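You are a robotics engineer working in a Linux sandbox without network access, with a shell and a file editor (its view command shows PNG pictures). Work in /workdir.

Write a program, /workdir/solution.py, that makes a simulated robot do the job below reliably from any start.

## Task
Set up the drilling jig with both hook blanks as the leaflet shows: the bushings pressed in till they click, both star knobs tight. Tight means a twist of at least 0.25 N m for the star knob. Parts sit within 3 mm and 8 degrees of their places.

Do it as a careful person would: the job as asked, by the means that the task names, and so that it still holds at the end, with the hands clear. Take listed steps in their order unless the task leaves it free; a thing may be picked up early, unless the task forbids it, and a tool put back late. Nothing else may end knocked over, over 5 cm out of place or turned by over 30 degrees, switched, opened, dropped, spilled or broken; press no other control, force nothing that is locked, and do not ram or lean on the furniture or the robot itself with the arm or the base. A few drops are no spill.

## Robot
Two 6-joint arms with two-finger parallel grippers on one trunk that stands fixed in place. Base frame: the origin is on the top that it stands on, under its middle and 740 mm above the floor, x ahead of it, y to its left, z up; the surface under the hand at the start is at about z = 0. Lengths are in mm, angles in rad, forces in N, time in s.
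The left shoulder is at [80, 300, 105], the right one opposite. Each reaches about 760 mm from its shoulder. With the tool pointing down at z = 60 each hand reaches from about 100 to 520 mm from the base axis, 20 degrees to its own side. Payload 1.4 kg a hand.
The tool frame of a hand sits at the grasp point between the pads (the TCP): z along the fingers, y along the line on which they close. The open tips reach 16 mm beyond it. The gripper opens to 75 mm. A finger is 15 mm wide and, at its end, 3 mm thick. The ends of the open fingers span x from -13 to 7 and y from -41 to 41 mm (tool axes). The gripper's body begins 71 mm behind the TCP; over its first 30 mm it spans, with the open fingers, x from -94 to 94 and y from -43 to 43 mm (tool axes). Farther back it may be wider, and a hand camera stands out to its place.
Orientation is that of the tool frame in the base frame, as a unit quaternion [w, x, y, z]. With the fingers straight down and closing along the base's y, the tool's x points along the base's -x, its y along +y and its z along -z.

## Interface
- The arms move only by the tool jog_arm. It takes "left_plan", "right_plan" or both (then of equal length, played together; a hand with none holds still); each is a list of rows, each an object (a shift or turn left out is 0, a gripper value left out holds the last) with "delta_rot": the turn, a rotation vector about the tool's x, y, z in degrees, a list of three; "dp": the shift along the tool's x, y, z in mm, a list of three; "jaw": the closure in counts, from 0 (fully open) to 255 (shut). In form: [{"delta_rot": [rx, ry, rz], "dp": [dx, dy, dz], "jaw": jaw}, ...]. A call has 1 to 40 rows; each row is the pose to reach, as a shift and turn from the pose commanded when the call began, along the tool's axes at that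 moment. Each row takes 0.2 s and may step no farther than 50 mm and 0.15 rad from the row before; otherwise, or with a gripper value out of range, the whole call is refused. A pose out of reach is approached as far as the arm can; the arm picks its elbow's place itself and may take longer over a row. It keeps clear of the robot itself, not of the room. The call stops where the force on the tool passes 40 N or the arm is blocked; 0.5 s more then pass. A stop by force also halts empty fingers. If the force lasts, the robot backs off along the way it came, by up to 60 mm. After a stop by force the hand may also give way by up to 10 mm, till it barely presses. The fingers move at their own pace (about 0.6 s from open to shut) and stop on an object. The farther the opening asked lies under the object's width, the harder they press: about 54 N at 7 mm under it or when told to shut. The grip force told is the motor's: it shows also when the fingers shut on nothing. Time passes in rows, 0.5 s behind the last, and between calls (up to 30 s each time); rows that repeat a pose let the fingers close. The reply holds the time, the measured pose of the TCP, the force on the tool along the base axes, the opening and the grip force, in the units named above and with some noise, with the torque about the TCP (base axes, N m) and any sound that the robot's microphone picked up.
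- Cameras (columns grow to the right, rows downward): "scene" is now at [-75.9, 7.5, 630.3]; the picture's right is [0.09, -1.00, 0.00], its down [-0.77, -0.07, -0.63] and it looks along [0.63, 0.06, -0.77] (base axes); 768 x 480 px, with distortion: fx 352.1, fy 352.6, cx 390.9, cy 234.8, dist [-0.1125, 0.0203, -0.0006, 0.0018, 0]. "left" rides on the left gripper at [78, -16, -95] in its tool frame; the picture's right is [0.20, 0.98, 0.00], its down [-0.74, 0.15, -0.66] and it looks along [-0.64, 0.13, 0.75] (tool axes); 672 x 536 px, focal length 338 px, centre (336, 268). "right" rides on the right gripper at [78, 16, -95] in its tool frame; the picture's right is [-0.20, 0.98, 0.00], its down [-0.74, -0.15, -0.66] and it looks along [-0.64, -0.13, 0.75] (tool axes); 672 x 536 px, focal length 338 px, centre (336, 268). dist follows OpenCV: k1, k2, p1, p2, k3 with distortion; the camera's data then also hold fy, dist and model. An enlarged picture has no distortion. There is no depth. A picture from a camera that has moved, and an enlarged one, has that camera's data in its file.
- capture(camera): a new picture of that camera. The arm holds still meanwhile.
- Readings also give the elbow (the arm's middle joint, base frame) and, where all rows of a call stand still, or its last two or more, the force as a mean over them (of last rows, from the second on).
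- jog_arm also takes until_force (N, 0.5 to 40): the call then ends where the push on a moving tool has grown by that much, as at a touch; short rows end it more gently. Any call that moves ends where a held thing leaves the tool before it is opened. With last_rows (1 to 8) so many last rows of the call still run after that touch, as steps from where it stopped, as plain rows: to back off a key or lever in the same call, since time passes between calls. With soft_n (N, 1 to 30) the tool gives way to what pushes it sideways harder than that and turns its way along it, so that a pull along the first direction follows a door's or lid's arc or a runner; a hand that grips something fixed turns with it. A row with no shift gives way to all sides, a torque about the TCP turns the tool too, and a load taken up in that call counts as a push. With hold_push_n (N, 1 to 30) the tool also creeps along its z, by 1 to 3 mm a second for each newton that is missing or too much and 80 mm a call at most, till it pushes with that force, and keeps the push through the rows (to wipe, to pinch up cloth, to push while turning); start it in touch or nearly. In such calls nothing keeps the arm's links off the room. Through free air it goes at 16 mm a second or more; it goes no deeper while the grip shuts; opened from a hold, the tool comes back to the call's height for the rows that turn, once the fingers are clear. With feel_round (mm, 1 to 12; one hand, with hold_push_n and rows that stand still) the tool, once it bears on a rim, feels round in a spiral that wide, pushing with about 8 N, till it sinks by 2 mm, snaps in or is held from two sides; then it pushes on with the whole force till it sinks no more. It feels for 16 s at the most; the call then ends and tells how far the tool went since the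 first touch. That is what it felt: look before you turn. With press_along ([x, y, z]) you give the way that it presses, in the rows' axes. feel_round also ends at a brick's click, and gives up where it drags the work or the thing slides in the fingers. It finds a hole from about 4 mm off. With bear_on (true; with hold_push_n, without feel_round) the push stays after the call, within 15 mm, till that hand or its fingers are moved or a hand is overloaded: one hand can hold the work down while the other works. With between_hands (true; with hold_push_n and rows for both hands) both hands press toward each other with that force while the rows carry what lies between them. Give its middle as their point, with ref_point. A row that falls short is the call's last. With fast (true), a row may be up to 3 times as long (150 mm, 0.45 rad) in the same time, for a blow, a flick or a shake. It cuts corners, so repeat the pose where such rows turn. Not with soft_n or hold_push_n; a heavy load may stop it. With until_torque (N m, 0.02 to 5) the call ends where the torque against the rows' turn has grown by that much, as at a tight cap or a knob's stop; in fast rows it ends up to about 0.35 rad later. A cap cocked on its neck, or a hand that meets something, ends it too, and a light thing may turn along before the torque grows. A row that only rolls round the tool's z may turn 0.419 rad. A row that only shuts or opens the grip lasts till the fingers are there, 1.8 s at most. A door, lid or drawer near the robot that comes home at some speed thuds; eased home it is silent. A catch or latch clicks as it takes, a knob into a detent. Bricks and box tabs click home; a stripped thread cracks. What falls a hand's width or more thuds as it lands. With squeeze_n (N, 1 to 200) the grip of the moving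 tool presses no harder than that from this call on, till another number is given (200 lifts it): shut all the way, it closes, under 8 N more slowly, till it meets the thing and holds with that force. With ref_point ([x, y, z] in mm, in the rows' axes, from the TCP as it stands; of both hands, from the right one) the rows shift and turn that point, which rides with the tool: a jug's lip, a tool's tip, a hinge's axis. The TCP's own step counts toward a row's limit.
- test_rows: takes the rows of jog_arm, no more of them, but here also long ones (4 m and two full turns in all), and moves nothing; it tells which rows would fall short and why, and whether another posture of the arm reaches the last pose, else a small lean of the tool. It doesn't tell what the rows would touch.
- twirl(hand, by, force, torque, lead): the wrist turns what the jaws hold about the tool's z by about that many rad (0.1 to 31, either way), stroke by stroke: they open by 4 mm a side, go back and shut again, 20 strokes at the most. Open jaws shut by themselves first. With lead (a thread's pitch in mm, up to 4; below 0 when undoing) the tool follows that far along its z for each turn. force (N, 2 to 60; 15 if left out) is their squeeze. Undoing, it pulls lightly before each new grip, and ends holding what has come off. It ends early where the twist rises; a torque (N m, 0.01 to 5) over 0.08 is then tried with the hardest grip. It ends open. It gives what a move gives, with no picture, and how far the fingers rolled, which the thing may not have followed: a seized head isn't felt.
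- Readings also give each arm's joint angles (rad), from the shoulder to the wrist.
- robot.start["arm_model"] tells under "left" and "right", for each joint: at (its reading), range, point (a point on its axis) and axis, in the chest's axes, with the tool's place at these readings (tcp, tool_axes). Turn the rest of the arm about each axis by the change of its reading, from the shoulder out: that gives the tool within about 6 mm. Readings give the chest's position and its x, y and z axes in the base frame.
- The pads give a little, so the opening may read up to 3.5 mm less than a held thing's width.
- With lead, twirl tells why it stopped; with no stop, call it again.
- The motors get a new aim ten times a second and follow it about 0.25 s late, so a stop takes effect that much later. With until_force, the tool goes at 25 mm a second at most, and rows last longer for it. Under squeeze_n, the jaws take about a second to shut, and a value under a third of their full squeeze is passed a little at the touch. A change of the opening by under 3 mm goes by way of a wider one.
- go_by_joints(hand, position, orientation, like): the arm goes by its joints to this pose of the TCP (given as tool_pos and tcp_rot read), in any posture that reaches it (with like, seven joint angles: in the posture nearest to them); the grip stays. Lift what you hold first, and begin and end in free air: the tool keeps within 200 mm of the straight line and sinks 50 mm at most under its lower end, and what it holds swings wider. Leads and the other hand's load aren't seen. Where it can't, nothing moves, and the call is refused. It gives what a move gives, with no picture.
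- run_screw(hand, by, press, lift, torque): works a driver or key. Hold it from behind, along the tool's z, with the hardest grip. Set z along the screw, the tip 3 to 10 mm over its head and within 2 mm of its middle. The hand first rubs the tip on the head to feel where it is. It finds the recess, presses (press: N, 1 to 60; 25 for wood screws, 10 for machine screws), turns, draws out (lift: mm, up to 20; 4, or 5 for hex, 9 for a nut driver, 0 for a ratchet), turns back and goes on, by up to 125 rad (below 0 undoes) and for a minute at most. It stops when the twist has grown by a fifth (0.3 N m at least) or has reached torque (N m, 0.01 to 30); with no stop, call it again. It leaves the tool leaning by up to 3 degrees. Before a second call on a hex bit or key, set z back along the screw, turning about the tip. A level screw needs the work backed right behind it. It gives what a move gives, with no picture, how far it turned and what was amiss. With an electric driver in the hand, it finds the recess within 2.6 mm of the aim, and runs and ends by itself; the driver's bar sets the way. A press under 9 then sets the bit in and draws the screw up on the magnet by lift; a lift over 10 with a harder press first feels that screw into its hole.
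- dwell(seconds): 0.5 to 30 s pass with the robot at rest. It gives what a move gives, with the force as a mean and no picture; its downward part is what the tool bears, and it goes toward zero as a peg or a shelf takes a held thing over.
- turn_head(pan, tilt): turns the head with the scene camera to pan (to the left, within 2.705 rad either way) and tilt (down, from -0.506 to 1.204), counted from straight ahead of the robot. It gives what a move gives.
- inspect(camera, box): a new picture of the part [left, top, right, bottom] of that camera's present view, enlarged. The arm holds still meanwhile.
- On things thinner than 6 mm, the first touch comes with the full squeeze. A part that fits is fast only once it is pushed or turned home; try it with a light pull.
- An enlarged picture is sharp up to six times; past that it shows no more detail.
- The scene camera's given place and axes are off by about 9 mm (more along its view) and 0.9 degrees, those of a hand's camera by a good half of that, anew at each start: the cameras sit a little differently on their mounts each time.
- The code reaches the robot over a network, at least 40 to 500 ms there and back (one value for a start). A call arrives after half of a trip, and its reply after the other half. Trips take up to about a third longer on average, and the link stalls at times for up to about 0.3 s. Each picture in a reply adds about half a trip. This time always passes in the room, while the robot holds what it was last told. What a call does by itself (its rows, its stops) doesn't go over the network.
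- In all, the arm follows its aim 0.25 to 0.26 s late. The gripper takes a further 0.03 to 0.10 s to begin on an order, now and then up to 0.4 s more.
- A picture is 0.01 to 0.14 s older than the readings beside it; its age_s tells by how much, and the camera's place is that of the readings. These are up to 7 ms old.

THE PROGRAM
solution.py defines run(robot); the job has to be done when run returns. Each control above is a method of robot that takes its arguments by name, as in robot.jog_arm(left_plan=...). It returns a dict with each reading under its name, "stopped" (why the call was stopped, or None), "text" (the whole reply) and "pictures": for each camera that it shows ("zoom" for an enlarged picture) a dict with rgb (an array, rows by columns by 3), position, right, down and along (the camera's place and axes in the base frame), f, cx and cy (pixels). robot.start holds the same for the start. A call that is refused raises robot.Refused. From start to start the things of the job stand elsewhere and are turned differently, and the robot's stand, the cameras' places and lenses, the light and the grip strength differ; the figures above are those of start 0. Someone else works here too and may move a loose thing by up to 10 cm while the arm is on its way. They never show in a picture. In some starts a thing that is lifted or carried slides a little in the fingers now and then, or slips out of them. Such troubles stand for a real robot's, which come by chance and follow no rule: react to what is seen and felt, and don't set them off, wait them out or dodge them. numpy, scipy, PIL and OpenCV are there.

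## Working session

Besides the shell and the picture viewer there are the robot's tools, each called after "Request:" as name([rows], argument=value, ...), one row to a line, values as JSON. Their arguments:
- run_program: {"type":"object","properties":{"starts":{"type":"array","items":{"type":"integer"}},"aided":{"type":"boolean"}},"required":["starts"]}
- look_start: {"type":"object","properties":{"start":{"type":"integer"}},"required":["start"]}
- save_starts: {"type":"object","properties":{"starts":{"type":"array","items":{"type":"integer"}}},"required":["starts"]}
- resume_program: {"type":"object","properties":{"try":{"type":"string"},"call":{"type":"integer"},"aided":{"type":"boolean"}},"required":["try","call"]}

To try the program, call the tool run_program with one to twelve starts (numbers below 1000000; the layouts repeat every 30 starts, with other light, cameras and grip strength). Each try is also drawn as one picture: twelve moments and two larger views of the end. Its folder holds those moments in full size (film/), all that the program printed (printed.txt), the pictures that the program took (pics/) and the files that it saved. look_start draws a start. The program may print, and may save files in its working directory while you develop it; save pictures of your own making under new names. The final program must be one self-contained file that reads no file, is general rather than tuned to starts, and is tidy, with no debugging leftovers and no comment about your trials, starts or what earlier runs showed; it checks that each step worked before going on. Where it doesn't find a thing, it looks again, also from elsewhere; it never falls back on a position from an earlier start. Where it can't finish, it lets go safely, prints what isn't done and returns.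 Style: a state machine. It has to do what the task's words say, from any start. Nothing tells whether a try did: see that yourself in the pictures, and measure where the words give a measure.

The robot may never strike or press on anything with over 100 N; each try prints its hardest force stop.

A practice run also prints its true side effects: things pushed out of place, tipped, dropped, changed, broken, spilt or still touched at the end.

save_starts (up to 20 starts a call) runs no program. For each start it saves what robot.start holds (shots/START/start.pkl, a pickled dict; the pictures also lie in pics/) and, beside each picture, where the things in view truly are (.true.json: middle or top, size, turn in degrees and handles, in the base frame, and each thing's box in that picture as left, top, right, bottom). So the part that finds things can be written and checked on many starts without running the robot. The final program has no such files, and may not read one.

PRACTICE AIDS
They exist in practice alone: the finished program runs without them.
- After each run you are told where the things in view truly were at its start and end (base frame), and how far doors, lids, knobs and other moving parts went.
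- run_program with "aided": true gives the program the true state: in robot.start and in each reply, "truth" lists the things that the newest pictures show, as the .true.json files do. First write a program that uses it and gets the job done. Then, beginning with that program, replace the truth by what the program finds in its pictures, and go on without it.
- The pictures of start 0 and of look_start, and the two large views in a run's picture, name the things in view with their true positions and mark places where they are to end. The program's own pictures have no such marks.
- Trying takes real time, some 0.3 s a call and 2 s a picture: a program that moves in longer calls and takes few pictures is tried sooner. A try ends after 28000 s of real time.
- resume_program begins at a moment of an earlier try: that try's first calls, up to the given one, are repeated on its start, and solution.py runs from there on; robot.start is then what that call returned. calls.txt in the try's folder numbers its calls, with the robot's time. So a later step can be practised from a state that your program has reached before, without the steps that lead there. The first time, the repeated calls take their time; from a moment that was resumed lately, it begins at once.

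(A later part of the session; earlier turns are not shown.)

```bash
cd /workdir && cat src/f_arm.py src/g_plan.py
```

```text
# ---------------------------------------------------------------------------
# The arms: their kinematics, the errors of their readings, and their moves
# ---------------------------------------------------------------------------

LOWER = np.array([-2.583, -1.536, 0.5, -1.536, 0.035, -2.059])
UPPER = np.array([3.019, 2.059, 3.054, 1.536, 3.107, 2.059])
PARKED = np.array([0, -0.45, 1.2, 0, 90 * DEG, 0])
UPPER_ARM, FOREARM, FOREARM_RISE, KNUCKLE = 264.0, 245.0, 60.0, 74.0
WRIST_TO_TOOL = shift(-44, 0, -166.3) @ turn(Y, 180 * DEG)
FOREARM_POINTS = lattice((100, -40, -10), (285, 40, 95), 60)
KNUCKLE_POINTS = lattice((-40, -40, -105), (40, 40, 0), 55)
# The robot keeps these spheres of the hand (centre, radius) off these upright axes (x, y, top).
HAND_SPHERES = np.array([(-35, 0, -56, 137), (91, -17, -86, 76)], float)
TRUNK_AXES = np.array([(60, 300, 75), (60, -300, 75), (0, 0, 50)], float)
ROW_SHIFT, ROW_TURN = 44.0, 0.132

# Margins (sideways, below) for the fingertips, the fingers and all that is bulkier.
TIGHT = ((2, 0.8), (4, 2.5), (8, 5))
EASY = ((6, 0.8), (10, 5), (20, 14))
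WIDE = ((14, 14), (14, 14), (20, 16))


def links(side, q):
    """The frames of the upper arm, forearm, knuckle and tool, from the arm's pedestal."""
    q = np.moveaxis(q, -1, 0)
    shoulder = turn(Z, -side * q[0]) @ shift(20) @ turn(Y, q[1])
    elbow = shoulder @ shift(z=UPPER_ARM) @ turn(Y, q[2] - 90 * DEG)
    knuckle = elbow @ shift(FOREARM, 0, FOREARM_RISE) @ turn(Y, q[3] - 90 * DEG)
    wrist = knuckle @ shift(z=-KNUCKLE) @ turn(X, side * (q[4] - 90 * DEG)) @ turn(Z, side * q[5])
    return shoulder, elbow, knuckle, wrist @ WRIST_TO_TOOL


def joints_for(side, tool):
    """The inverse of links; a pose that is too far gives an elbow beyond its limit."""
    wrist = tool @ inv(WRIST_TO_TOOL)
    x, y, z = np.moveaxis(wrist[..., :3, 3], -1, 0)
    swing = np.arctan2(y, x)
    M = turn(Z, -swing) @ wrist
    pitch, spin = np.arctan2(M[..., 0, 2], M[..., 2, 2]), np.arctan2(M[..., 1, 0], M[..., 1, 1])
    roll = -np.arcsin(np.clip(M[..., 1, 2], -1, 1))
    out, up = np.hypot(x, y) - 20 + KNUCKLE * np.sin(pitch), z + KNUCKLE * np.cos(pitch)
    fore = math.hypot(FOREARM, FOREARM_RISE)
    bend = np.arccos(np.clip((out ** 2 + up ** 2 - UPPER_ARM ** 2 - fore ** 2) / (2 * UPPER_ARM * fore), -1, 1))
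    lift = np.arctan2(out, up) - np.arctan2(fore * np.sin(bend), UPPER_ARM + fore * np.cos(bend))
    elbow = bend + math.atan2(FOREARM_RISE, FOREARM)
    return np.stack([-side * swing, lift, elbow, pitch + math.pi - lift - elbow, 90 * DEG + side * roll, side * spin], -1)


def withdrawn(tool, rise):
    """The tool raised between its own pads, so that they slide past what they flank."""
    way = UP - tool[:3, 1] * tool[2, 1]
    return pose(way * rise / way[2]) @ tool


class Link:
    """Calls the robot and keeps its latest readings."""

    def __init__(self, robot):
        self.robot, self.readings = robot, dict(robot.start)
        self.clicks = self.pops = 0

    def call(self, control, **arguments):
        try:
            reply = getattr(self.robot, control)(**arguments)
        except self.robot.Refused as refusal:
            raise Trouble(f'{control} was refused: {refusal}') from refusal
        self.readings.update(reply)
        heard = str(reply.get('heard'))
        self.clicks += 'snap' in heard or 'click' in heard
        self.pops += 'pop' in heard
        return reply

    def capture(self, camera):
        return self.call('capture', camera=camera)['pictures'][camera]

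    def enlarge(self, camera, box):
        return self.call('inspect', camera=camera, box=[int(edge) for edge in box])['pictures']['zoom']


class Kinematics:
    """Where an arm's tool truly is, learnt from what its camera sees.

    The errors are a shift and a tilt of the pedestal and an offset of each joint.
    """

    DOUBT = np.r_[15, 15, 12, np.array([1.2, 1.2, 1.2, 0.5, 0.5, 2.8, 2.8, 2.8]) * DEG]
    SCATTER = np.repeat([0.7, 0.2 * DEG], 3)

    def __init__(self, side, site):
        self.side, self.site = side, site
        self.errors, self.covariance = np.zeros(11), np.diag(self.DOUBT ** 2)
        self.sightings = []

    def frames(self, q, errors=None):
        errors = self.errors if errors is None else errors
        return [self._pedestal(errors) @ T for T in links(self.side, q + errors[5:])]

    def joints(self, tool):
        return joints_for(self.side, inv(self._pedestal(self.errors)) @ tool) - self.errors[5:]

    def doubt(self, q):
        """The standard error of the tool's pose, in mm and degrees."""
        rates = self._rates(q[None], self.frames(q[None])[-1])[1][0]
        return np.sqrt(np.diag(rates @ self.covariance @ rates.T) + 2 * self.SCATTER ** 2) / np.repeat([1, DEG], 3)

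    def learn(self, q, tool, information):
        weight = information @ inv(np.eye(6) + np.diag(self.SCATTER ** 2) @ information)
        self.sightings = [s for s in self.sightings if np.abs(s[0] - q).max() > 0.08] + [(q, tool, weight)]
        joints, tools, weights = map(np.array, zip(*self.sightings))
        for attempt in range(5):
            misses, rates = self._rates(joints, tools)
            outlying = np.einsum('ni,nij,nj->n', misses, weights, misses) / 20 if attempt > 1 else np.zeros(len(joints))
            trusted = weights / (1 + outlying)[:, None, None]
            self.covariance = inv(np.einsum('nia,nij,njb->ab', rates, trusted, rates) + np.diag(self.DOUBT ** -2))
            slope = np.einsum('nia,nij,nj->a', rates, trusted, misses) + self.errors / self.DOUBT ** 2
            self.errors = self.errors - self.covariance @ slope

    def _pedestal(self, errors):
        return self.site @ pose(errors[:3], rot_matrix((*errors[3:5], 0)))

    def _rates(self, joints, tools):
        def misses(errors):
            T = self.frames(joints, errors)[-1]
            return np.hstack([T[:, :3, 3] - tools[:, :3, 3], rot_vector(T @ inv(tools))])

        now = misses(self.errors)
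        return now, np.stack([(misses(self.errors + 1e-5 * step) - now) / 1e-5 for step in np.eye(11)], -1)


class Arm:
    def __init__(self, link, name, side):
        self.link, self.name, self.side = link, name, side
        self.stand = shift(60, 300 * side, 105)
        self.model = Kinematics(side, self.stand)
        right, along = np.array([0.2028 * side, 0.9792, 0]), np.array([-0.643, 0.1332 * side, 0.7542])
        axes = Rotation.from_matrix(np.stack([right, np.cross(along, right), along], 1)).as_matrix()
        self.mount = pose((78, -16 * side, -95), axes)
        self.trim = np.eye(4)       # what the latest picture adds to the model, near where it was taken
        self.held, self.hold = None, None
        self.mishaps = []           # poses of the tool at which something went wrong

    # State

    @property
    def reading(self):
        rotation = Rotation.from_quat(np.roll(self.link.readings[f'{self.name}_tcp_rot'], -1)).as_matrix()
        return inv(self.stand) @ pose(self.link.readings[f'{self.name}_tool_pos'], rotation)

    @property
    def joints(self):
        return joints_for(self.side, self.reading)

    @property
    def tool(self):
        return self.model.frames(self.joints)[-1] @ self.trim

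    @property
    def width(self):
        return self.link.readings[f'{self.name}_gripper_width']

    @property
    def twist(self):
        return abs(self.link.readings[f'{self.name}_torque'][Z])

    def solve(self, tool):
        return self.model.joints(tool @ inv(self.trim))

    def slack(self, q):
        """How far the tightest joint is from its limit, both as it is read and as it truly stands."""
        offsets = self.model.errors[5:]
        return np.minimum(q + np.minimum(offsets, 0) - LOWER, UPPER - q - np.maximum(offsets, 0)).min(-1)

    def sighted(self, tool, information):
        self.model.learn(self.joints, tool, information)
        self.trim = inv(self.model.frames(self.joints)[-1]) @ tool

    def hand_bodies(self):
        fingers = {f'finger {s}': (FINGERS[s, s == self.side], self.tool @ shift(y=s * self.width / 2)) for s in BOTH}
        return {**fingers, 'finger root': (PALM, self.tool)}

    def limb_bodies(self, count=len(LIMBS)):
        return {f'{self.name} limb {k}': body for k, body in enumerate(zip(LIMBS[:count], self.model.frames(self.joints)))}

    def room(self, terrain, q, opening, margins, load=None):
        """By how much the arm clears the terrain and the robot's own body in each of these postures."""
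        _, elbow, knuckle, tool = self.model.frames(q)
        tool = tool @ self.trim
        groups = [*zip([tool] * 3, hand_points(self.side, opening), margins),
                  (elbow, FOREARM_POINTS, margins[2]), (knuckle, KNUCKLE_POINTS, margins[2])]
        if load is not None:
            groups.append((tool, load, margins[0]))
        rooms = [terrain.room(apply(T, points), *margin) for T, points, margin in groups]
        return np.min([*rooms, self.body_room(q) - margins[2][0]], 0)

    def body_room(self, q):
        """How far the hand is from where the robot would hold it back from its trunk."""
        centres = apply(self.stand @ links(self.side, q)[-1], HAND_SPHERES[:, :3] * (1, self.side, 1))[..., None, :]
        aside, over = norm(centres[..., :2] - TRUNK_AXES[:, :2], axis=-1), np.maximum(centres[..., Z] - TRUNK_AXES[:, Z], 0)
        return (np.hypot(aside, over) - HAND_SPHERES[:, 3:]).min((-1, -2))

    # Moves

    def jog(self, postures, jaw=None, may_touch=False, **guards):
        """Run through the postures, one row each. Tells whether the call was stopped."""
        origin, targets = self.reading, links(self.side, np.reshape(postures, (-1, 6)))[-1]
        while len(targets):
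            steps = inv(origin) @ targets[:40]
            count = np.argmax(np.r_[gap(steps, np.eye(4))[1] > 2.9, True])
            rows = [{'dp': T[:3, 3].tolist(), 'delta_rot': (rot_vector(T) / DEG).tolist()} for T in steps[:count]]
            if jaw is not None:
                rows[0]['jaw'] = round(255 * (1 - jaw / FULL_OPENING))
            reply = self.link.call('jog_arm', **{f'{self.name}_plan': rows}, **guards)
            if self.held:
                self.held.pose = self.tool @ self.hold
            if 'out of reach' in reply['text']:
                raise Trouble(f'the {self.name} arm fell short')
            if reply['stopped']:
                if not may_touch:
                    raise Trouble(f'the {self.name} arm was stopped: {reply["stopped"]}')
                return True
            origin, targets = targets[count - 1], targets[count:]
        return False

    def glide(self, *goals, pace=30.0, **options):
        """Move the tool in straight lines, by at most so many mm a row."""
        tools = [self.tool]
        for goal in goals:
            distance, angle = gap(tools[-1], goal)
            tools.extend(between(tools[-1], goal, max(1, math.ceil(max(distance / pace, angle / 0.1)))))
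        postures = self.solve(np.array(tools[1:]))
        if self.slack(postures).min() < min(0.012, self.slack(self.joints) - 0.005):
            raise NoWay(f'the {self.name} arm cannot reach there')
        return self.jog(postures, **options)

    def rise(self, height, **options):
        """Raise the tool between its own pads, leaning it no more than the joints' limits ask."""
        goal = withdrawn(self.tool, height)
        leans = sorted(lattice((-0.4, -0.4, -0.08), (0.4, 0.4, 0.08), 0.04), key=norm)
        goals = (about(goal[:3, 3], lean) @ goal for lean in leans)
        self.glide(next((T for T in goals if self.slack(self.solve(T)) > 0.03), goal), **options)

    def settle(self, goal, within=0.4):
        """Make up for what friction has kept the arm short of its goal."""
        distance, angle = gap(self.tool, goal)
        if distance > within or angle > within * DEG:
            self.glide(goal)

    def press(self, force, postures):
        """Bear straight down while running through the postures."""
        self.jog(postures, may_touch=True, hold_push_n=force, press_along=(-self.tool[2, :3]).tolist())

    def spiral(self, centre, radius, rounds, swing=0.0):
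        """Postures that circle in to a pose, swinging to and fro about the upright if asked.

        They leave each joint in the middle of its friction and backlash.
        """
        radii = np.linspace(radius, 0.5, 6 * rounds)
        offsets = radii[:, None] * np.tile(ring(circle(1, count=6), 0), (rounds, 1))
        swings = swing * radii / radius * np.sin(np.arange(len(radii)) * 90 * DEG)
        tools = [about(centre[:3, 3], UP * angle, offset) @ centre for angle, offset in zip(swings, offsets)]
        return self.solve(np.array([*tools, centre]))

    def set_jaw(self, opening, **options):
        self.jog([self.joints], jaw=opening, **options)

    def above(self, tool, rise):
        postures = self.postures_above(tool, rise)
        if not len(postures):
            raise NoWay(f'the {self.name} arm cannot reach there')
        return postures[0]

    def postures_above(self, tool, rise):
        """Reachable postures that much higher than the pose, the least changed first."""
        inward = (self.model.site[:3, 3] - tool[:3, 3]) * (1, 1, 0)
        inward /= norm(inward)
        changes = sorted(((lean, pull) for lean in (0, 8, 16, 24, 34, 46, -12, -24) for pull in (0, 30, 80, -40)),
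                         key=lambda change: abs(change[0]) / 10 + abs(change[1]) / 20)
        q = self.solve(np.array([about(tool[:3, 3], np.cross(UP, inward) * lean * DEG, inward * pull + UP * rise) @ tool
                                 for lean, pull in changes]))
        return q[(self.slack(q) > 0.06) & (self.body_room(q) > 8)]

    def travel(self, goal, terrain, jaw=None):
        """Go to a posture, over whatever lies on the way."""
        opening = max(self.width, jaw or 0)
        load = apply(self.hold, self.held.kind.bulk) if self.held else None

        def room(a, b, margins):
            return self.room(terrain, np.linspace(a, b, 2 + int(np.abs(a - b).max() / 0.015)), opening, margins, load)

        def ways_up(q):
            tool, ways = self.model.frames(q)[-1] @ self.trim, [q]
            floor = min(room(q, q, TIGHT)[0], 0) - 0.5
            for height in (110, 135, 165, 200, 250, 300):
                if height > tool[2, 3] + 10:
                    ways += [via for via in self.postures_above(tool, height - tool[2, 3])[:6] if room(q, via, TIGHT).min() > floor][:2]
            return ways

        start = self.joints
        ends = ways_up(goal)
        routes = [(start, up, *corner, down, goal) for up in ways_up(start) for down in ends
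                  for corner in ([], [np.r_[down[0], up[1:]]], [np.r_[up[0], down[1:]]])]
        for route in sorted(routes, key=lambda way: np.sum(np.abs(np.diff(way, axis=0)).max(1) ** 0.9)):
            if all(room(a, b, WIDE).min() > 0 for a, b in zip(route[1:-2], route[2:-1])):
                return self.follow(route[1:], jaw=jaw)
        raise NoWay(f'the {self.name} arm finds no clear way')

    def follow(self, route, **options):
        """Move the joints evenly from each posture of the route to the next."""
        postures = [self.joints]
        for q in route:
            tools = links(self.side, np.linspace(postures[-1], q, 21))[-1]
            distance, angle = gap(tools[:-1], tools[1:])
            count = math.ceil(20 * max(distance.max() / ROW_SHIFT, angle.max() / ROW_TURN) - 0.01)
            postures.extend(np.linspace(postures[-1], q, count + 1)[1:])
        if np.abs(route[-1] - postures[0]).max() > 0.3:
            self.trim = np.eye(4)
        self.jog(postures[1:] or postures, **options)


# ---------------------------------------------------------------------------
# Planning: which arm takes a part by which grip, and where it is put down on
# the way if no single grip brings it to its seat
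# ---------------------------------------------------------------------------

@dataclass
class Transfer:
    arm: Arm
    grip: Grip
    pick: np.ndarray    # poses of the tool
    put: np.ndarray
    final: bool
    cost: float


class Planner:
    RELAY_COST = 12.0

    def __init__(self, world, arms, part, seat):
        self.arms, self.part, self.kind = arms, part, part.kind
        self.terrain = world.terrain(without=part)
        self.tools = np.array([grip.tool for grip in self.kind.grips])
        self.costs = np.array([grip.cost for grip in self.kind.grips])
        self.openings = np.array([grip.opening for grip in self.kind.grips])
        fit = np.array([grip.pinch.seats and -grip.tool[2, 2] > math.cos(31 * DEG) for grip in self.kind.grips])
        costs, self.puts = self.holds(shift(z=seat.let_go) @ world.seat_pose(seat), seat.entry + 6 - seat.let_go)
        self.onward = np.where(fit, costs, math.inf)
        self.final = np.isfinite(self.onward)
        self.has_relays = False

    def holds(self, T, rise=None):
        """For each arm and grip: what it costs to hold the part at T and a little higher, and the tool's pose."""
        rise = rise or self.kind.clearance(T)
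        tools = (T @ self.kind.twins)[:, None] @ self.tools
        steep, askew = -tools[..., 2, 2], np.abs(tools[..., 2, 1])
        upright = np.where((steep > 0.6) & (askew < 0.55), self.costs + 9 * (1 - steep) + 12 * askew ** 2, math.inf)
        costs = np.array([upright] * len(self.arms))
        for arm, cost in zip(self.arms, costs):
            for opening in np.unique(self.openings):
                live = np.isfinite(cost) & (self.openings == opening)
                cost[live] += self.strain(arm, tools[live], rise, opening)
        twin, grips = costs.argmin(1), np.arange(len(self.tools))
        return costs.min(1), tools[twin, grips]

    def strain(self, arm, tools, rise, opening):
        q = arm.solve(tools)
        higher = arm.solve(shift(z=rise) @ tools)
        free = np.minimum(arm.slack(q), arm.slack(higher)) * (arm.body_room(higher) > 8)
        cost = np.where(free > 0.07, 3 * np.maximum(1 - free / 0.3, 0) ** 2 + 0.05 * np.abs(q[:, 5]), math.inf)
        for mishap in arm.mishaps:
            distance, angle = gap(tools, mishap)
            cost += 8 * np.exp(-(distance / 40) ** 2 - (angle / (20 * DEG)) ** 2)
        for margins, penalty in ((TIGHT, math.inf), (EASY, 2.0)):
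            live = np.isfinite(cost)
            cost[live] += np.where(arm.room(self.terrain, q[live], opening, margins) < 0, penalty, 0)
        return cost

    def pointing(self, point, distance, opening, leans):
        """The arm and the pose of its tool that best point the fingers at a point from a distance."""
        leaned = turn(Y, math.pi + np.array(leans) * DEG) @ shift(z=-distance)
        tools = (pose(point) @ turn(Z, LEANS[::2])[:, None] @ leaned).reshape(-1, 4, 4)
        costs = np.array([self.strain(arm, tools, 25, opening) for arm in self.arms]) + 20 * (1 + tools[:, 2, 2])
        if not np.isfinite(costs).any():
            raise NoWay(f'no hand can get over the {self.kind.name}')
        arm, best = np.unravel_index(costs.argmin(), costs.shape)
        return self.arms[arm], tools[best]

    def resting_places(self):
        """Poses on free, level ground in which the part would stay."""
        upright = self.part.pose[2, 2] > 0.3
        for x, y in lattice((-220, -330), (80, 330), 55):
            for number, rest in enumerate(self.kind.rests[:1] if upright else self.kind.rests):
                for yaw in [0] if self.kind.round and number == 0 else range(0, 360, 30):
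                    T = shift(x, y) @ turn(Z, yaw * DEG) @ rest
                    under = apply(T, self.kind.bulk * 1.2)
                    ground = self.terrain.height(under).min()
                    if ground < BOARD_TOP + 1 and self.terrain.height(under, 14).max() < ground + 1:
                        yield shift(z=ground - self.kind.lowest(T)) @ T

    def add_relays(self):
        """Work back from the seat, through the resting places, to the cost of going on with each grip."""
        self.has_relays = True
        holds = [self.holds(T) for T in self.resting_places()]
        if not holds:
            return
        picks, tools = map(np.array, zip(*holds))
        # A part that is let go a little askew still falls into its resting pose.
        index = np.arange(len(self.tools)).reshape(-1, len(LEANS))
        near = np.array([np.roll(index, steps, 1).ravel() for steps in (0, 1, -1, 2, -2)])
        options = picks[:, :, near] + np.array([0, 2, 2, 4, 4])[:, None]
        puts, leaned = options.min(2), near[options.argmin(2), np.arange(len(self.tools))]
        for _ in range(3):
            totals = puts + (picks + self.onward).min((1, 2))[:, None, None] + self.RELAY_COST
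            for arm, grip in np.argwhere(totals.min(0) < self.onward):
                place = totals[:, arm, grip].argmin()
                self.onward[arm, grip], self.final[arm, grip] = totals[place, arm, grip], False
                self.puts[arm, grip] = tools[place, arm, leaned[place, arm, grip]]

    def transfer(self, earlier=None, loyalty=0.0):
        """The best next transfer, if there is any. Changing an earlier choice costs up to the loyalty."""
        while True:
            costs, picks = self.holds(self.part.pose)
            costs = costs + self.onward
            if earlier:
                same = np.array([arm is earlier.arm for arm in self.arms])[:, None]
                costs = costs + loyalty * np.where(same, np.minimum(gap(picks, earlier.pick)[1], 0.6), 1)
            if costs.min() < self.RELAY_COST + 2 or self.has_relays:
                break
            self.add_relays()
        best = np.unravel_index(costs.argmin(), costs.shape)
        if not np.isfinite(costs[best]):
            return None
        return Transfer(self.arms[best[0]], self.kind.grips[best[1]], picks[best], self.puts[best],
                        bool(self.final[best]), costs[best])

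    def way_out(self, transfer):
        """The transfer, changed so that it ends with the held part put down nearby, or where it came from."""
        arm, kind = transfer.arm, self.kind
        tools = np.array([T @ kind.twins @ inv(arm.hold) for T in self.resting_places()]).reshape(-1, 4, 4)
        tools = tools[tools[:, 2, 2] < -0.5]
        distance, angle = gap(tools, arm.tool)
        costs = self.strain(arm, shift(z=2) @ tools, 30, transfer.grip.opening) + distance / 100 + angle
        put = tools[costs.argmin()] if np.isfinite(costs).any() else transfer.pick
        return Transfer(arm, transfer.grip, transfer.pick, put, False, 0.0)


STROKE_STEP = 7.5 * DEG
KNOB_OPENING = 54.0


def plan_stroke(arms, terrain, knob):
    """The arm and the grips, in the knob's frame, of the longest clockwise stroke. Earlier arms are preferred."""
    yaws = turn(Z, -np.arange(96) * STROKE_STEP)
    best, merit = None, 3
    for rank, arm in enumerate(arms):
        for grip in (grip for grip in KNOB.grips if grip.cost == 0 and -grip.tool[2, 2] > 0.9):
            q = arm.solve(knob @ yaws @ grip.tool)
            free = (arm.slack(q) > 0.08) & (arm.room(terrain, q, KNOB_OPENING, EASY) > 0)
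            for start, end in np.flatnonzero(np.diff(np.r_[0, free, 0])).reshape(-1, 2):
                worth = end - start - 8 * rank - 30 * abs(grip.tool[2, 0])
                if worth > merit:
                    best, merit = (arm, (yaws @ grip.tool)[start:end]), worth
    if not best:
        raise Trouble('no arm can turn the knob')
    return best
```

```bash
cd /workdir && cat src/h_find.py src/i_sight.py
```

```text
# ---------------------------------------------------------------------------
# Finding things whose place is not yet known
# ---------------------------------------------------------------------------

LARGE_SURFACES = [MATERIALS.index(name) for name in ('table', 'board', 'base')]
SCREENS = [MATERIALS.index(name) for name in ('unknown', 'robot', 'finger', 'paper')]


def find_board(view):
    """The rough pose of the board, from its green top."""
    redness = cv2.blur(tones(view.rgb)[..., 1], (3, 3))
    green = cv2.morphologyEx((redness < np.median(redness) - 0.11).astype(np.uint8), cv2.MORPH_OPEN, np.ones((3, 3)))
    outlines = cv2.findContours(green, cv2.RETR_EXTERNAL, cv2.CHAIN_APPROX_SIMPLE)[0]
    if not outlines:
        raise Trouble('the build board is not in view')
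    points = view.on_plane(max(outlines, key=cv2.contourArea)[:, 0], BOARD_TOP)
    middle, _, angle = cv2.minAreaRect(points[:, :2].astype(np.float32))
    return shift(*middle) @ turn(Z, ((angle + 45) % 90 - 45) * DEG)


def find_leaflet(view, bodies):
    """The pose of the leaflet, which stands somewhere behind the board."""
    guesses = [shift(167, y) for y in range(-160, 161, 40)]
    fits = [align([view], {**bodies, 'leaflet': (LEAFLET, T)}, ['leaflet'], T[:3, 3], (8, 16, 0.1, 0.1, 0.1, 3))
            for T in guesses]
    fit, guess = max(zip(fits, guesses), key=lambda pair: pair[0].support)
    if fit.support < 0.6:
        raise Trouble('the leaflet is not in view')
    return fit.move @ guess


def evened_tones(view, material):
    """The tones of a view, less its colour cast and the slow changes of light across it."""
    tone = tones(view.rgb)
    v, u = np.nonzero(np.isin(material[::6, ::6], LARGE_SURFACES))
    if len(u) < 200:
        return tone
    excess = tone[6 * v, 6 * u] - COLOURS[material[6 * v, 6 * u], :3]
    tone, excess = tone - np.median(excess, 0), excess - np.median(excess, 0)

    def powers(u, v):
        u, v = np.broadcast_arrays(2 * u / view.width - 1, 2 * v / view.height - 1)
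        return np.stack([u * 0 + 1, u, v, u * u, u * v, v * v], -1).astype(np.float32)

    terms, light = powers(6 * u, 6 * v), np.zeros((6, 3))
    for _ in range(4):
        weight = 1 / (1 + np.sum(((excess - terms @ light) / (0.12, 0.05, 0.05)) ** 2, 1, keepdims=True)) ** 2
        light = np.linalg.solve(terms.T @ (weight * terms) + 10 * np.eye(6), terms.T @ (weight * excess))
    return tone - powers(np.arange(view.width), np.arange(view.height)[:, None]) @ light.astype(np.float32)


@dataclass
class Find:
    pose: np.ndarray
    score: float        # how sure it is that there is such a part
    merit: float        # how well this attitude explains the picture


class Finder:
    """Finds the loose parts of one kind that a view shows in front of the given bodies."""

    def __init__(self, view, kind, bodies, terrain):
        self.view, self.kind, self.bodies, self.terrain = view, kind, bodies, terrain
        drawing = Drawing(view, bodies)
        material = drawing.materials[drawing.face]
        tone = evened_tones(view, material)
        play = np.ones((2 * round(2 * view.f * np.median(drawing.nearness)) + 3,) * 2, np.uint8)
        rivals = 0.3 * np.max([likeness(tone, MATERIALS.index(other.material)) for other in KINDS if other is not kind], 0)
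        for number in np.setdiff1d(material, SCREENS):
            near = cv2.dilate((material == number).astype(np.uint8), play) > 0
            rivals[near] = np.maximum(rivals[near], likeness(tone[near], number))
        self.open = cv2.dilate(np.isin(material, SCREENS).astype(np.uint8), play) == 0
        # From -1 to 1 for each pixel: whether it suits the part rather than anything else that may be there.
        odds = (likeness(tone, MATERIALS.index(kind.material)) + 0.02) / (rivals + 0.02)
        self.clues = (np.clip(np.log(odds), -1, 1) * self.open).astype(np.float32)

    def finds(self, expected=None, within=math.inf):
        """All the parts in view, or within reach of an expected pose, the surest first."""
        blobs = cv2.morphologyEx((self.clues > 0.4).astype(np.uint8), cv2.MORPH_OPEN, np.ones((3, 3)))
        _, labels, stats, middles = cv2.connectedComponentsWithStats(blobs)
        finds = []
        for k in 1 + np.argsort(-stats[1:, cv2.CC_STAT_AREA])[:8]:
            place = self.ground(middles[k])
            area = stats[k, cv2.CC_STAT_AREA] * (self.view.project(place)[1] / self.view.f) ** 2
            fresh = all(norm(find.pose[:3, 3] - place) > 0.8 * self.kind.radius for find in finds)
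            if fresh and area > 0.12 * self.kind.area and (expected is None or norm(place - expected[:3, 3]) < within):
                guesses = self.guesses(place) + ([] if expected is None else [expected])
                tries = [self.fitted(T @ spin, labels == k) for T in guesses for spin in self.kind.spins]
                finds.append(max(tries, key=lambda find: find.merit * (1.1 if self.agree(find.pose, expected) else 1)))
        return sorted(finds, key=lambda find: -find.score)

    def agree(self, T, expected):
        return expected is not None and gap(self.kind.nearest_twin(expected, T), T)[1] < 20 * DEG

    def ground(self, uv):
        """The middle of a part that lies on the terrain behind a pixel."""
        levels = np.arange(70.0, -1, -1)
        points = np.array([self.view.on_plane(uv, z + self.kind.size[Z] / 2) for z in levels])
        return points[np.argmax((levels <= self.terrain.height(points, -6) + 0.5) | (levels == 0))]

    def guesses(self, place, count=6):
        """The few unlike poses near a place whose silhouettes cover the most clues."""
        view, kind = self.view, self.kind
        middle, depth = view.project(place)
        reach = 1.25 * kind.radius * view.f / depth
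        scale, half = min(30 / reach, 1.0), round(min(30, reach))
        warp = np.column_stack([np.eye(2) * scale, 2 * half - middle * scale])
        patch = cv2.warpAffine(cv2.blur(self.clues, (int(1 / scale) | 1,) * 2), warp, (4 * half, 4 * half))
        ranked = []
        for attitude, odds in kind.attitudes:
            T = shift(*view.on_plane(middle, place[Z] - kind.size[Z] / 2 - kind.lowest(attitude))) @ attitude
            silhouette = np.zeros((2 * half, 2 * half), np.float32)
            for mark in kind.marks:
                uv = (view.project(apply(T, mark))[0] - middle) * scale + half
                cv2.fillConvexPoly(silhouette, cv2.convexHull((16 * uv).astype(np.int32)), 1, shift=4)
            _, covered, _, spot = cv2.minMaxLoc(cv2.matchTemplate(patch, silhouette, cv2.TM_CCORR))
            T[:3, 3] = view.on_plane(middle + (np.array(spot) - half) / scale, T[2, 3])
            ranked.append((covered * odds, T))
        ranked = [T for _, T in sorted(ranked, key=lambda pair: -pair[0])]
        guesses = [T for side in BOTH for T in [T for T in ranked if side * T[2, 2] > 0.999][:1]]
        for T in ranked:
            if len(guesses) < count and all(gap(kind.nearest_twin(other, T), T)[1] > 35 * DEG for other in guesses):
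                guesses.append(T)
        return guesses

    def fitted(self, T, blob):
        """The pose near T in which the part's edges meet the picture's, and how well it covers its blob."""
        kind = self.kind
        sigma = (3, 3, 2, 0.05, 1.5, 2) if kind.long else (2, 2, 2, 10, 10, 7)
        fit = align([self.view], {**self.bodies, 'part': (kind.shape, T)}, ['part'], T[:3, 3], sigma, T[:3, :3])
        T = fit.move @ T
        drawing = Drawing(self.view, {'part': (kind.shape, T)})
        drawn = (drawing.materials == MATERIALS.index(kind.material))[drawing.face] & self.open
        agreement = np.sum(self.clues[drawn] + 1) / 2 / max(np.sum(drawn | blob), 1)
        score = fit.support * agreement
        merit = math.sqrt(score) * self.resemblance(drawing, T, drawn | blob) * (1 if abs(T[2, 2]) > 0.98 else 0.93)
        return Find(self.rested(T), score, merit)

    def resemblance(self, drawing, T, region):
        """How well all edges of the drawn part, the inner ones too, correlate with the picture's in a region."""
        edges = Edges(drawing, {'part': (self.kind.shape, T)}, ['part'], 1)
        blur = max(0.45 * self.view.f / self.view.project(T[:3, 3])[1], 1.0)
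        left, top, width, height = cv2.boundingRect(cv2.dilate(region.astype(np.uint8), np.ones((9, 9), np.uint8)))
        if not len(edges.uv) or not width:
            return 0.0
        box = np.s_[top:top + height, left:left + width]
        down, across = np.gradient(cv2.GaussianBlur(tones(self.view.rgb[box]), (0, 0), 0.4 * blur), axis=(0, 1))
        slope = (across + 1j * down) * blur
        seen = np.sum(slope ** 2, -1) / (np.sum(np.abs(slope) ** 2, -1) + 0.01)
        drawn = np.zeros(self.open.shape, complex)
        u, v = np.round(edges.uv).astype(int).T
        drawn[v, u] = (edges.normal @ (1, 1j)) ** 2
        inside = (cv2.dilate(region[box].astype(np.uint8), np.ones((5, 5), np.uint8)) & self.open[box])[..., None]
        a, b = (cv2.GaussianBlur(np.dstack([field.real, field.imag]), (0, 0), k * blur) * inside for field, k in ((seen, 0.5), (drawn[box], 0.9)))
        return max(np.sum(a * b) / (norm(a) * norm(b) + 1e-9), 0.0)

    def rested(self, T):
        """Level a pose that is nearly level, and slide it along its line of sight till it rests on the terrain."""
        for axis in [Z] if self.kind.round else [Y, Z]:
            tilt = turn_onto(T[:3, axis], UP * np.sign(T[2, axis]))
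            if norm(tilt) < (10 if self.kind.round else 2 if self.kind.long else 5) * DEG:
                T = about(T[:3, 3], tilt) @ T
        sight = T[:3, 3] - self.view.pose[:3, 3]
        moves = np.arange(-15, 15, 0.25)[:, None] * sight / sight[2]
        room = self.terrain.room(apply(T, self.kind.shape.points[::3]) + moves[:, None], -2, 0)
        return shift(*moves[np.argmin(np.abs(room))]) @ T


# ---------------------------------------------------------------------------
# Looking
# ---------------------------------------------------------------------------

SCENE_SIZE = (768, 480)
SURE = 0.45     # the least score with which a find counts as a part
SEEN = 0.5      # the least support with which a fit counts
BACKLASH = (2.5, 2.5, 2, 0.55, 0.55, 0.55)    # the least doubt of a hand's pose, in mm and degrees


class Sight:
    """Takes pictures and keeps the world and the arms' models true to them."""

    def __init__(self, link, world, arms):
        self.link, self.world, self.arms = link, world, arms
        self.wide = {}      # the latest whole view of each camera
        self.phantoms = []  # places where a closer look showed no part

    def bodies(self, arm=None, without=None):
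        """All that an arm's camera, or else the scene camera, may show."""
        robot = {name: body for each in self.arms for name, body in each.limb_bodies(2 if each is arm else 4).items()}
        if arm and arm.held:
            arm.held.pose = arm.tool @ arm.hold
        return {**self.world.bodies(without), **robot, **(arm.hand_bodies() if arm else {})}

    def closer(self, camera, point, radius):
        """An enlarged picture of what lies within the radius of a point."""
        view = self.wide[camera]
        middle, depth = view.project(point)
        size = np.array([view.width, view.height])
        half = size / 2 * np.clip(2 * radius * view.f / depth / view.height, 1 / 6, 1)
        middle = np.clip(middle, half, size - half)
        return View(self.link.enlarge(camera, (*(middle - half), *(middle + half))), view.pose)

    # The scene camera; the arms must be parked

    def locate_board(self, pan, tilt):
        """Fix the scene camera, the robot and the leaflet in the frame of the board."""
        self.link.call('turn_head', pan=pan, tilt=tilt)
        picture = self.link.enlarge('scene', (0, 0, *SCENE_SIZE))
        axes = Rotation.from_matrix(np.stack([picture['right'], picture['down'], picture['along']], 1))
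        given = pose(picture['position'], axes.as_matrix())
        view = self.wide['scene'] = View(picture, given)
        view.pose = inv(find_board(view)) @ given
        fit = align([view], World().bodies(), ['board', 'fittings', 'base'], (0, 0, 0), (10, 10, 10, 1, 1, 1.5), riders=['table'])
        if fit.support < SEEN:
            raise Trouble('the build board is not in view')
        view.pose = inv(fit.move) @ view.pose
        facing = turn(Z, heading(view.pose @ inv(given)))
        robot = pose((view.pose[:3, 3] - apply(facing, given[:3, 3])) * (1, 1, 0)) @ facing
        self.place_robot(robot)
        bodies, feet = self.bodies(), [f'{arm.name} foot' for arm in self.arms]
        fit = align([view], bodies, feet, robot[:3, 3], (8, 8, 0.01, 0.01, 0.01, 0.8), riders=set(bodies) - set(World().things))
        if fit.support > SEEN:
            self.place_robot(fit.move @ robot)
        self.world.add('leaflet', LEAFLET, find_leaflet(view, self.bodies(without=self.world.things.get('leaflet'))))

    def place_robot(self, T):
        self.world.add('post', POST, T)
        for arm in self.arms:
            arm.model.site = T @ arm.stand
            self.world.add(f'{arm.name} pedestal', PEDESTAL, arm.model.site)
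            self.world.add(f'{arm.name} foot', FOOT, arm.model.site)

    def survey(self):
        """Find the loose parts anew. A part that was seen before and is hidden now is kept."""
        world = self.world
        ahead = apply(world.things['post'].pose, (310, 0, 0))[X]
        views = [self.closer('scene', np.array([ahead, y, BOARD_TOP]), 215) for y in (320, 0, -320)]
        earlier = world.loose()
        for part in earlier:
            world.remove(part)
        for kind in KINDS:
            self.take_stock(views, kind)
        for part in earlier:
            self.admit(part.kind, part.pose)

    def take_stock(self, views, kind, arm=None):
        """Add the missing parts of a kind that the views show."""
        if len(self.world.loose(kind)) < self.world.wanted(kind):
            bodies, terrain = self.bodies(arm), self.world.terrain()
            finds = [find for view in views for find in Finder(view, kind, bodies, terrain).finds()]
            for find in finds:
                find.score -= 0.12 * sum(norm(find.pose[:3, 3] - place) < 25 for place in self.phantoms)
            for find in sorted(finds, key=lambda find: -find.score):
                if find.score > SURE:
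                    self.admit(kind, find.pose)

    def admit(self, kind, T):
        known = self.world.loose(kind)
        if len(known) < self.world.wanted(kind) and all(gap(part.pose, T)[0] > kind.size[Y] for part in known):
            self.world.add_part(kind, T)

    # The cameras on the hands

    def capture(self, arm):
        self.wide[arm.name] = View(self.link.capture(arm.name), arm.tool @ arm.mount)
        return self.wide[arm.name]

    def close_up(self, arm, thing, margin=12):
        self.wide[arm.name].pose = arm.tool @ arm.mount
        return self.closer(arm.name, thing.pose[:3, 3], thing.kind.radius + margin)

    def locate_fingers(self, arm):
        """Find out how the camera sits on its hand."""
        view, bodies = self.capture(arm), arm.hand_bodies()
        fit = align([view], bodies, ['finger 1', 'finger -1'], view.pose[:3, 3], (5, 5, 5, 0.3, 0.3, 0.3), riders=bodies)
        if fit.support < SEEN:
            raise Trouble(f'the {arm.name} camera does not show its fingers')
        arm.mount = inv(fit.move @ arm.tool) @ view.pose

    def register(self, arm, view, doubt):
        """The fit of the board and the jig in a view from the hand, if it can be trusted."""
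        fit = align([view], self.bodies(arm), self.world.landmarks(), arm.tool[:3, 3], doubt,
                    riders=self.world.bodies(without=arm.held))
        return fit if fit.support > (0.62 if doubt[0] > 4 else SEEN) and fit.count > 80 else None

    def look(self, arm):
        """A picture from the hand, with the hand located by the board and the jig in it."""
        view = self.capture(arm)
        fit = self.register(arm, view, np.clip(arm.model.doubt(arm.joints), BACKLASH, (12, 12, 10, 3.5, 3.5, 3.5)))
        if fit:
            arm.sighted(inv(fit.move) @ arm.tool, fit.information)
            view.pose = arm.tool @ arm.mount
        return view

    def locate(self, arm, part):
        """Find a loose part from the hand that hovers near it; it may have been moved."""
        def find(view, within):
            finder = Finder(view, part.kind, self.bodies(arm, without=part), self.world.terrain(without=part))
            finds = [find for find in finder.finds(part.pose, within) if find.score > 0.7 * SURE]
            part.pose = finds[0].pose if finds else part.pose
            return bool(finds)

        view = self.look(arm)
        if part.kind.long:
            seen = self.refit(arm, view, part, (3, 3, 0.3, 0.1, 0.2, 1.5), part.pose[:3, :3])
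        else:
            find(view, 140)
            view = self.close_up(arm, part, 20)
            seen = find(view, part.kind.radius + 8) or self.refit(arm, view, part, (2, 2, 2, 5, 5, 4), least=0.7)
        if not seen:
            self.phantoms.append(part.pose[:3, 3])
            self.world.remove(part)
            raise Trouble(f'the {part.kind.name} is not where it was seen')

    def refit(self, arm, view, thing, sigma, axes=np.eye(3), riders=(), spins=(np.eye(4),), least=SEEN):
        """Move a thing to where the view shows it, if it does; it may have made any of the spins."""
        bodies, names = self.bodies(arm), [rider.name for rider in riders]
        fit, spin = max(((align([view], {**bodies, thing.name: (thing.shape, thing.pose @ spin)}, [thing.name],
                                thing.pose[:3, 3], sigma, axes, names), spin) for spin in spins), key=lambda pair: pair[0].support)
        if fit.support > least:
            thing.pose = thing.pose @ spin
            for moved in (thing, *riders):
                moved.pose = fit.move @ moved.pose
            if thing is arm.held:
                arm.hold = inv(arm.tool) @ thing.pose
        return fit.support > least

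    def check_hold(self, arm):
        """Find out how the part lies in the fingers."""
        view = self.close_up(arm, arm.held)
        for _ in range(4):
            before = arm.hold
            if not any(self.refit(arm, view, arm.held, sigma, arm.tool[:3, :3])
                       for sigma in ((2, 0.6, 1.5, 2, 3, 1.5), (6, 1, 5, 4, 12, 3))):
                raise Trouble(f'the {arm.held.kind.name} is not seen in the fingers')
            if gap(before, arm.hold)[0] < 0.8:
                break

    def borne_pose(self, arm):
        """Where the held part is while it bears on something, so that the arm yields unseen by its readings."""
        view = self.capture(arm)
        fit = self.register(arm, view, BACKLASH)
        self.refit(arm, view, arm.held, (0.7, 0.3, 0.7, 1, 2, 0.5), arm.tool[:3, :3])
        return (inv(fit.move) if fit else np.eye(4)) @ arm.held.pose
```

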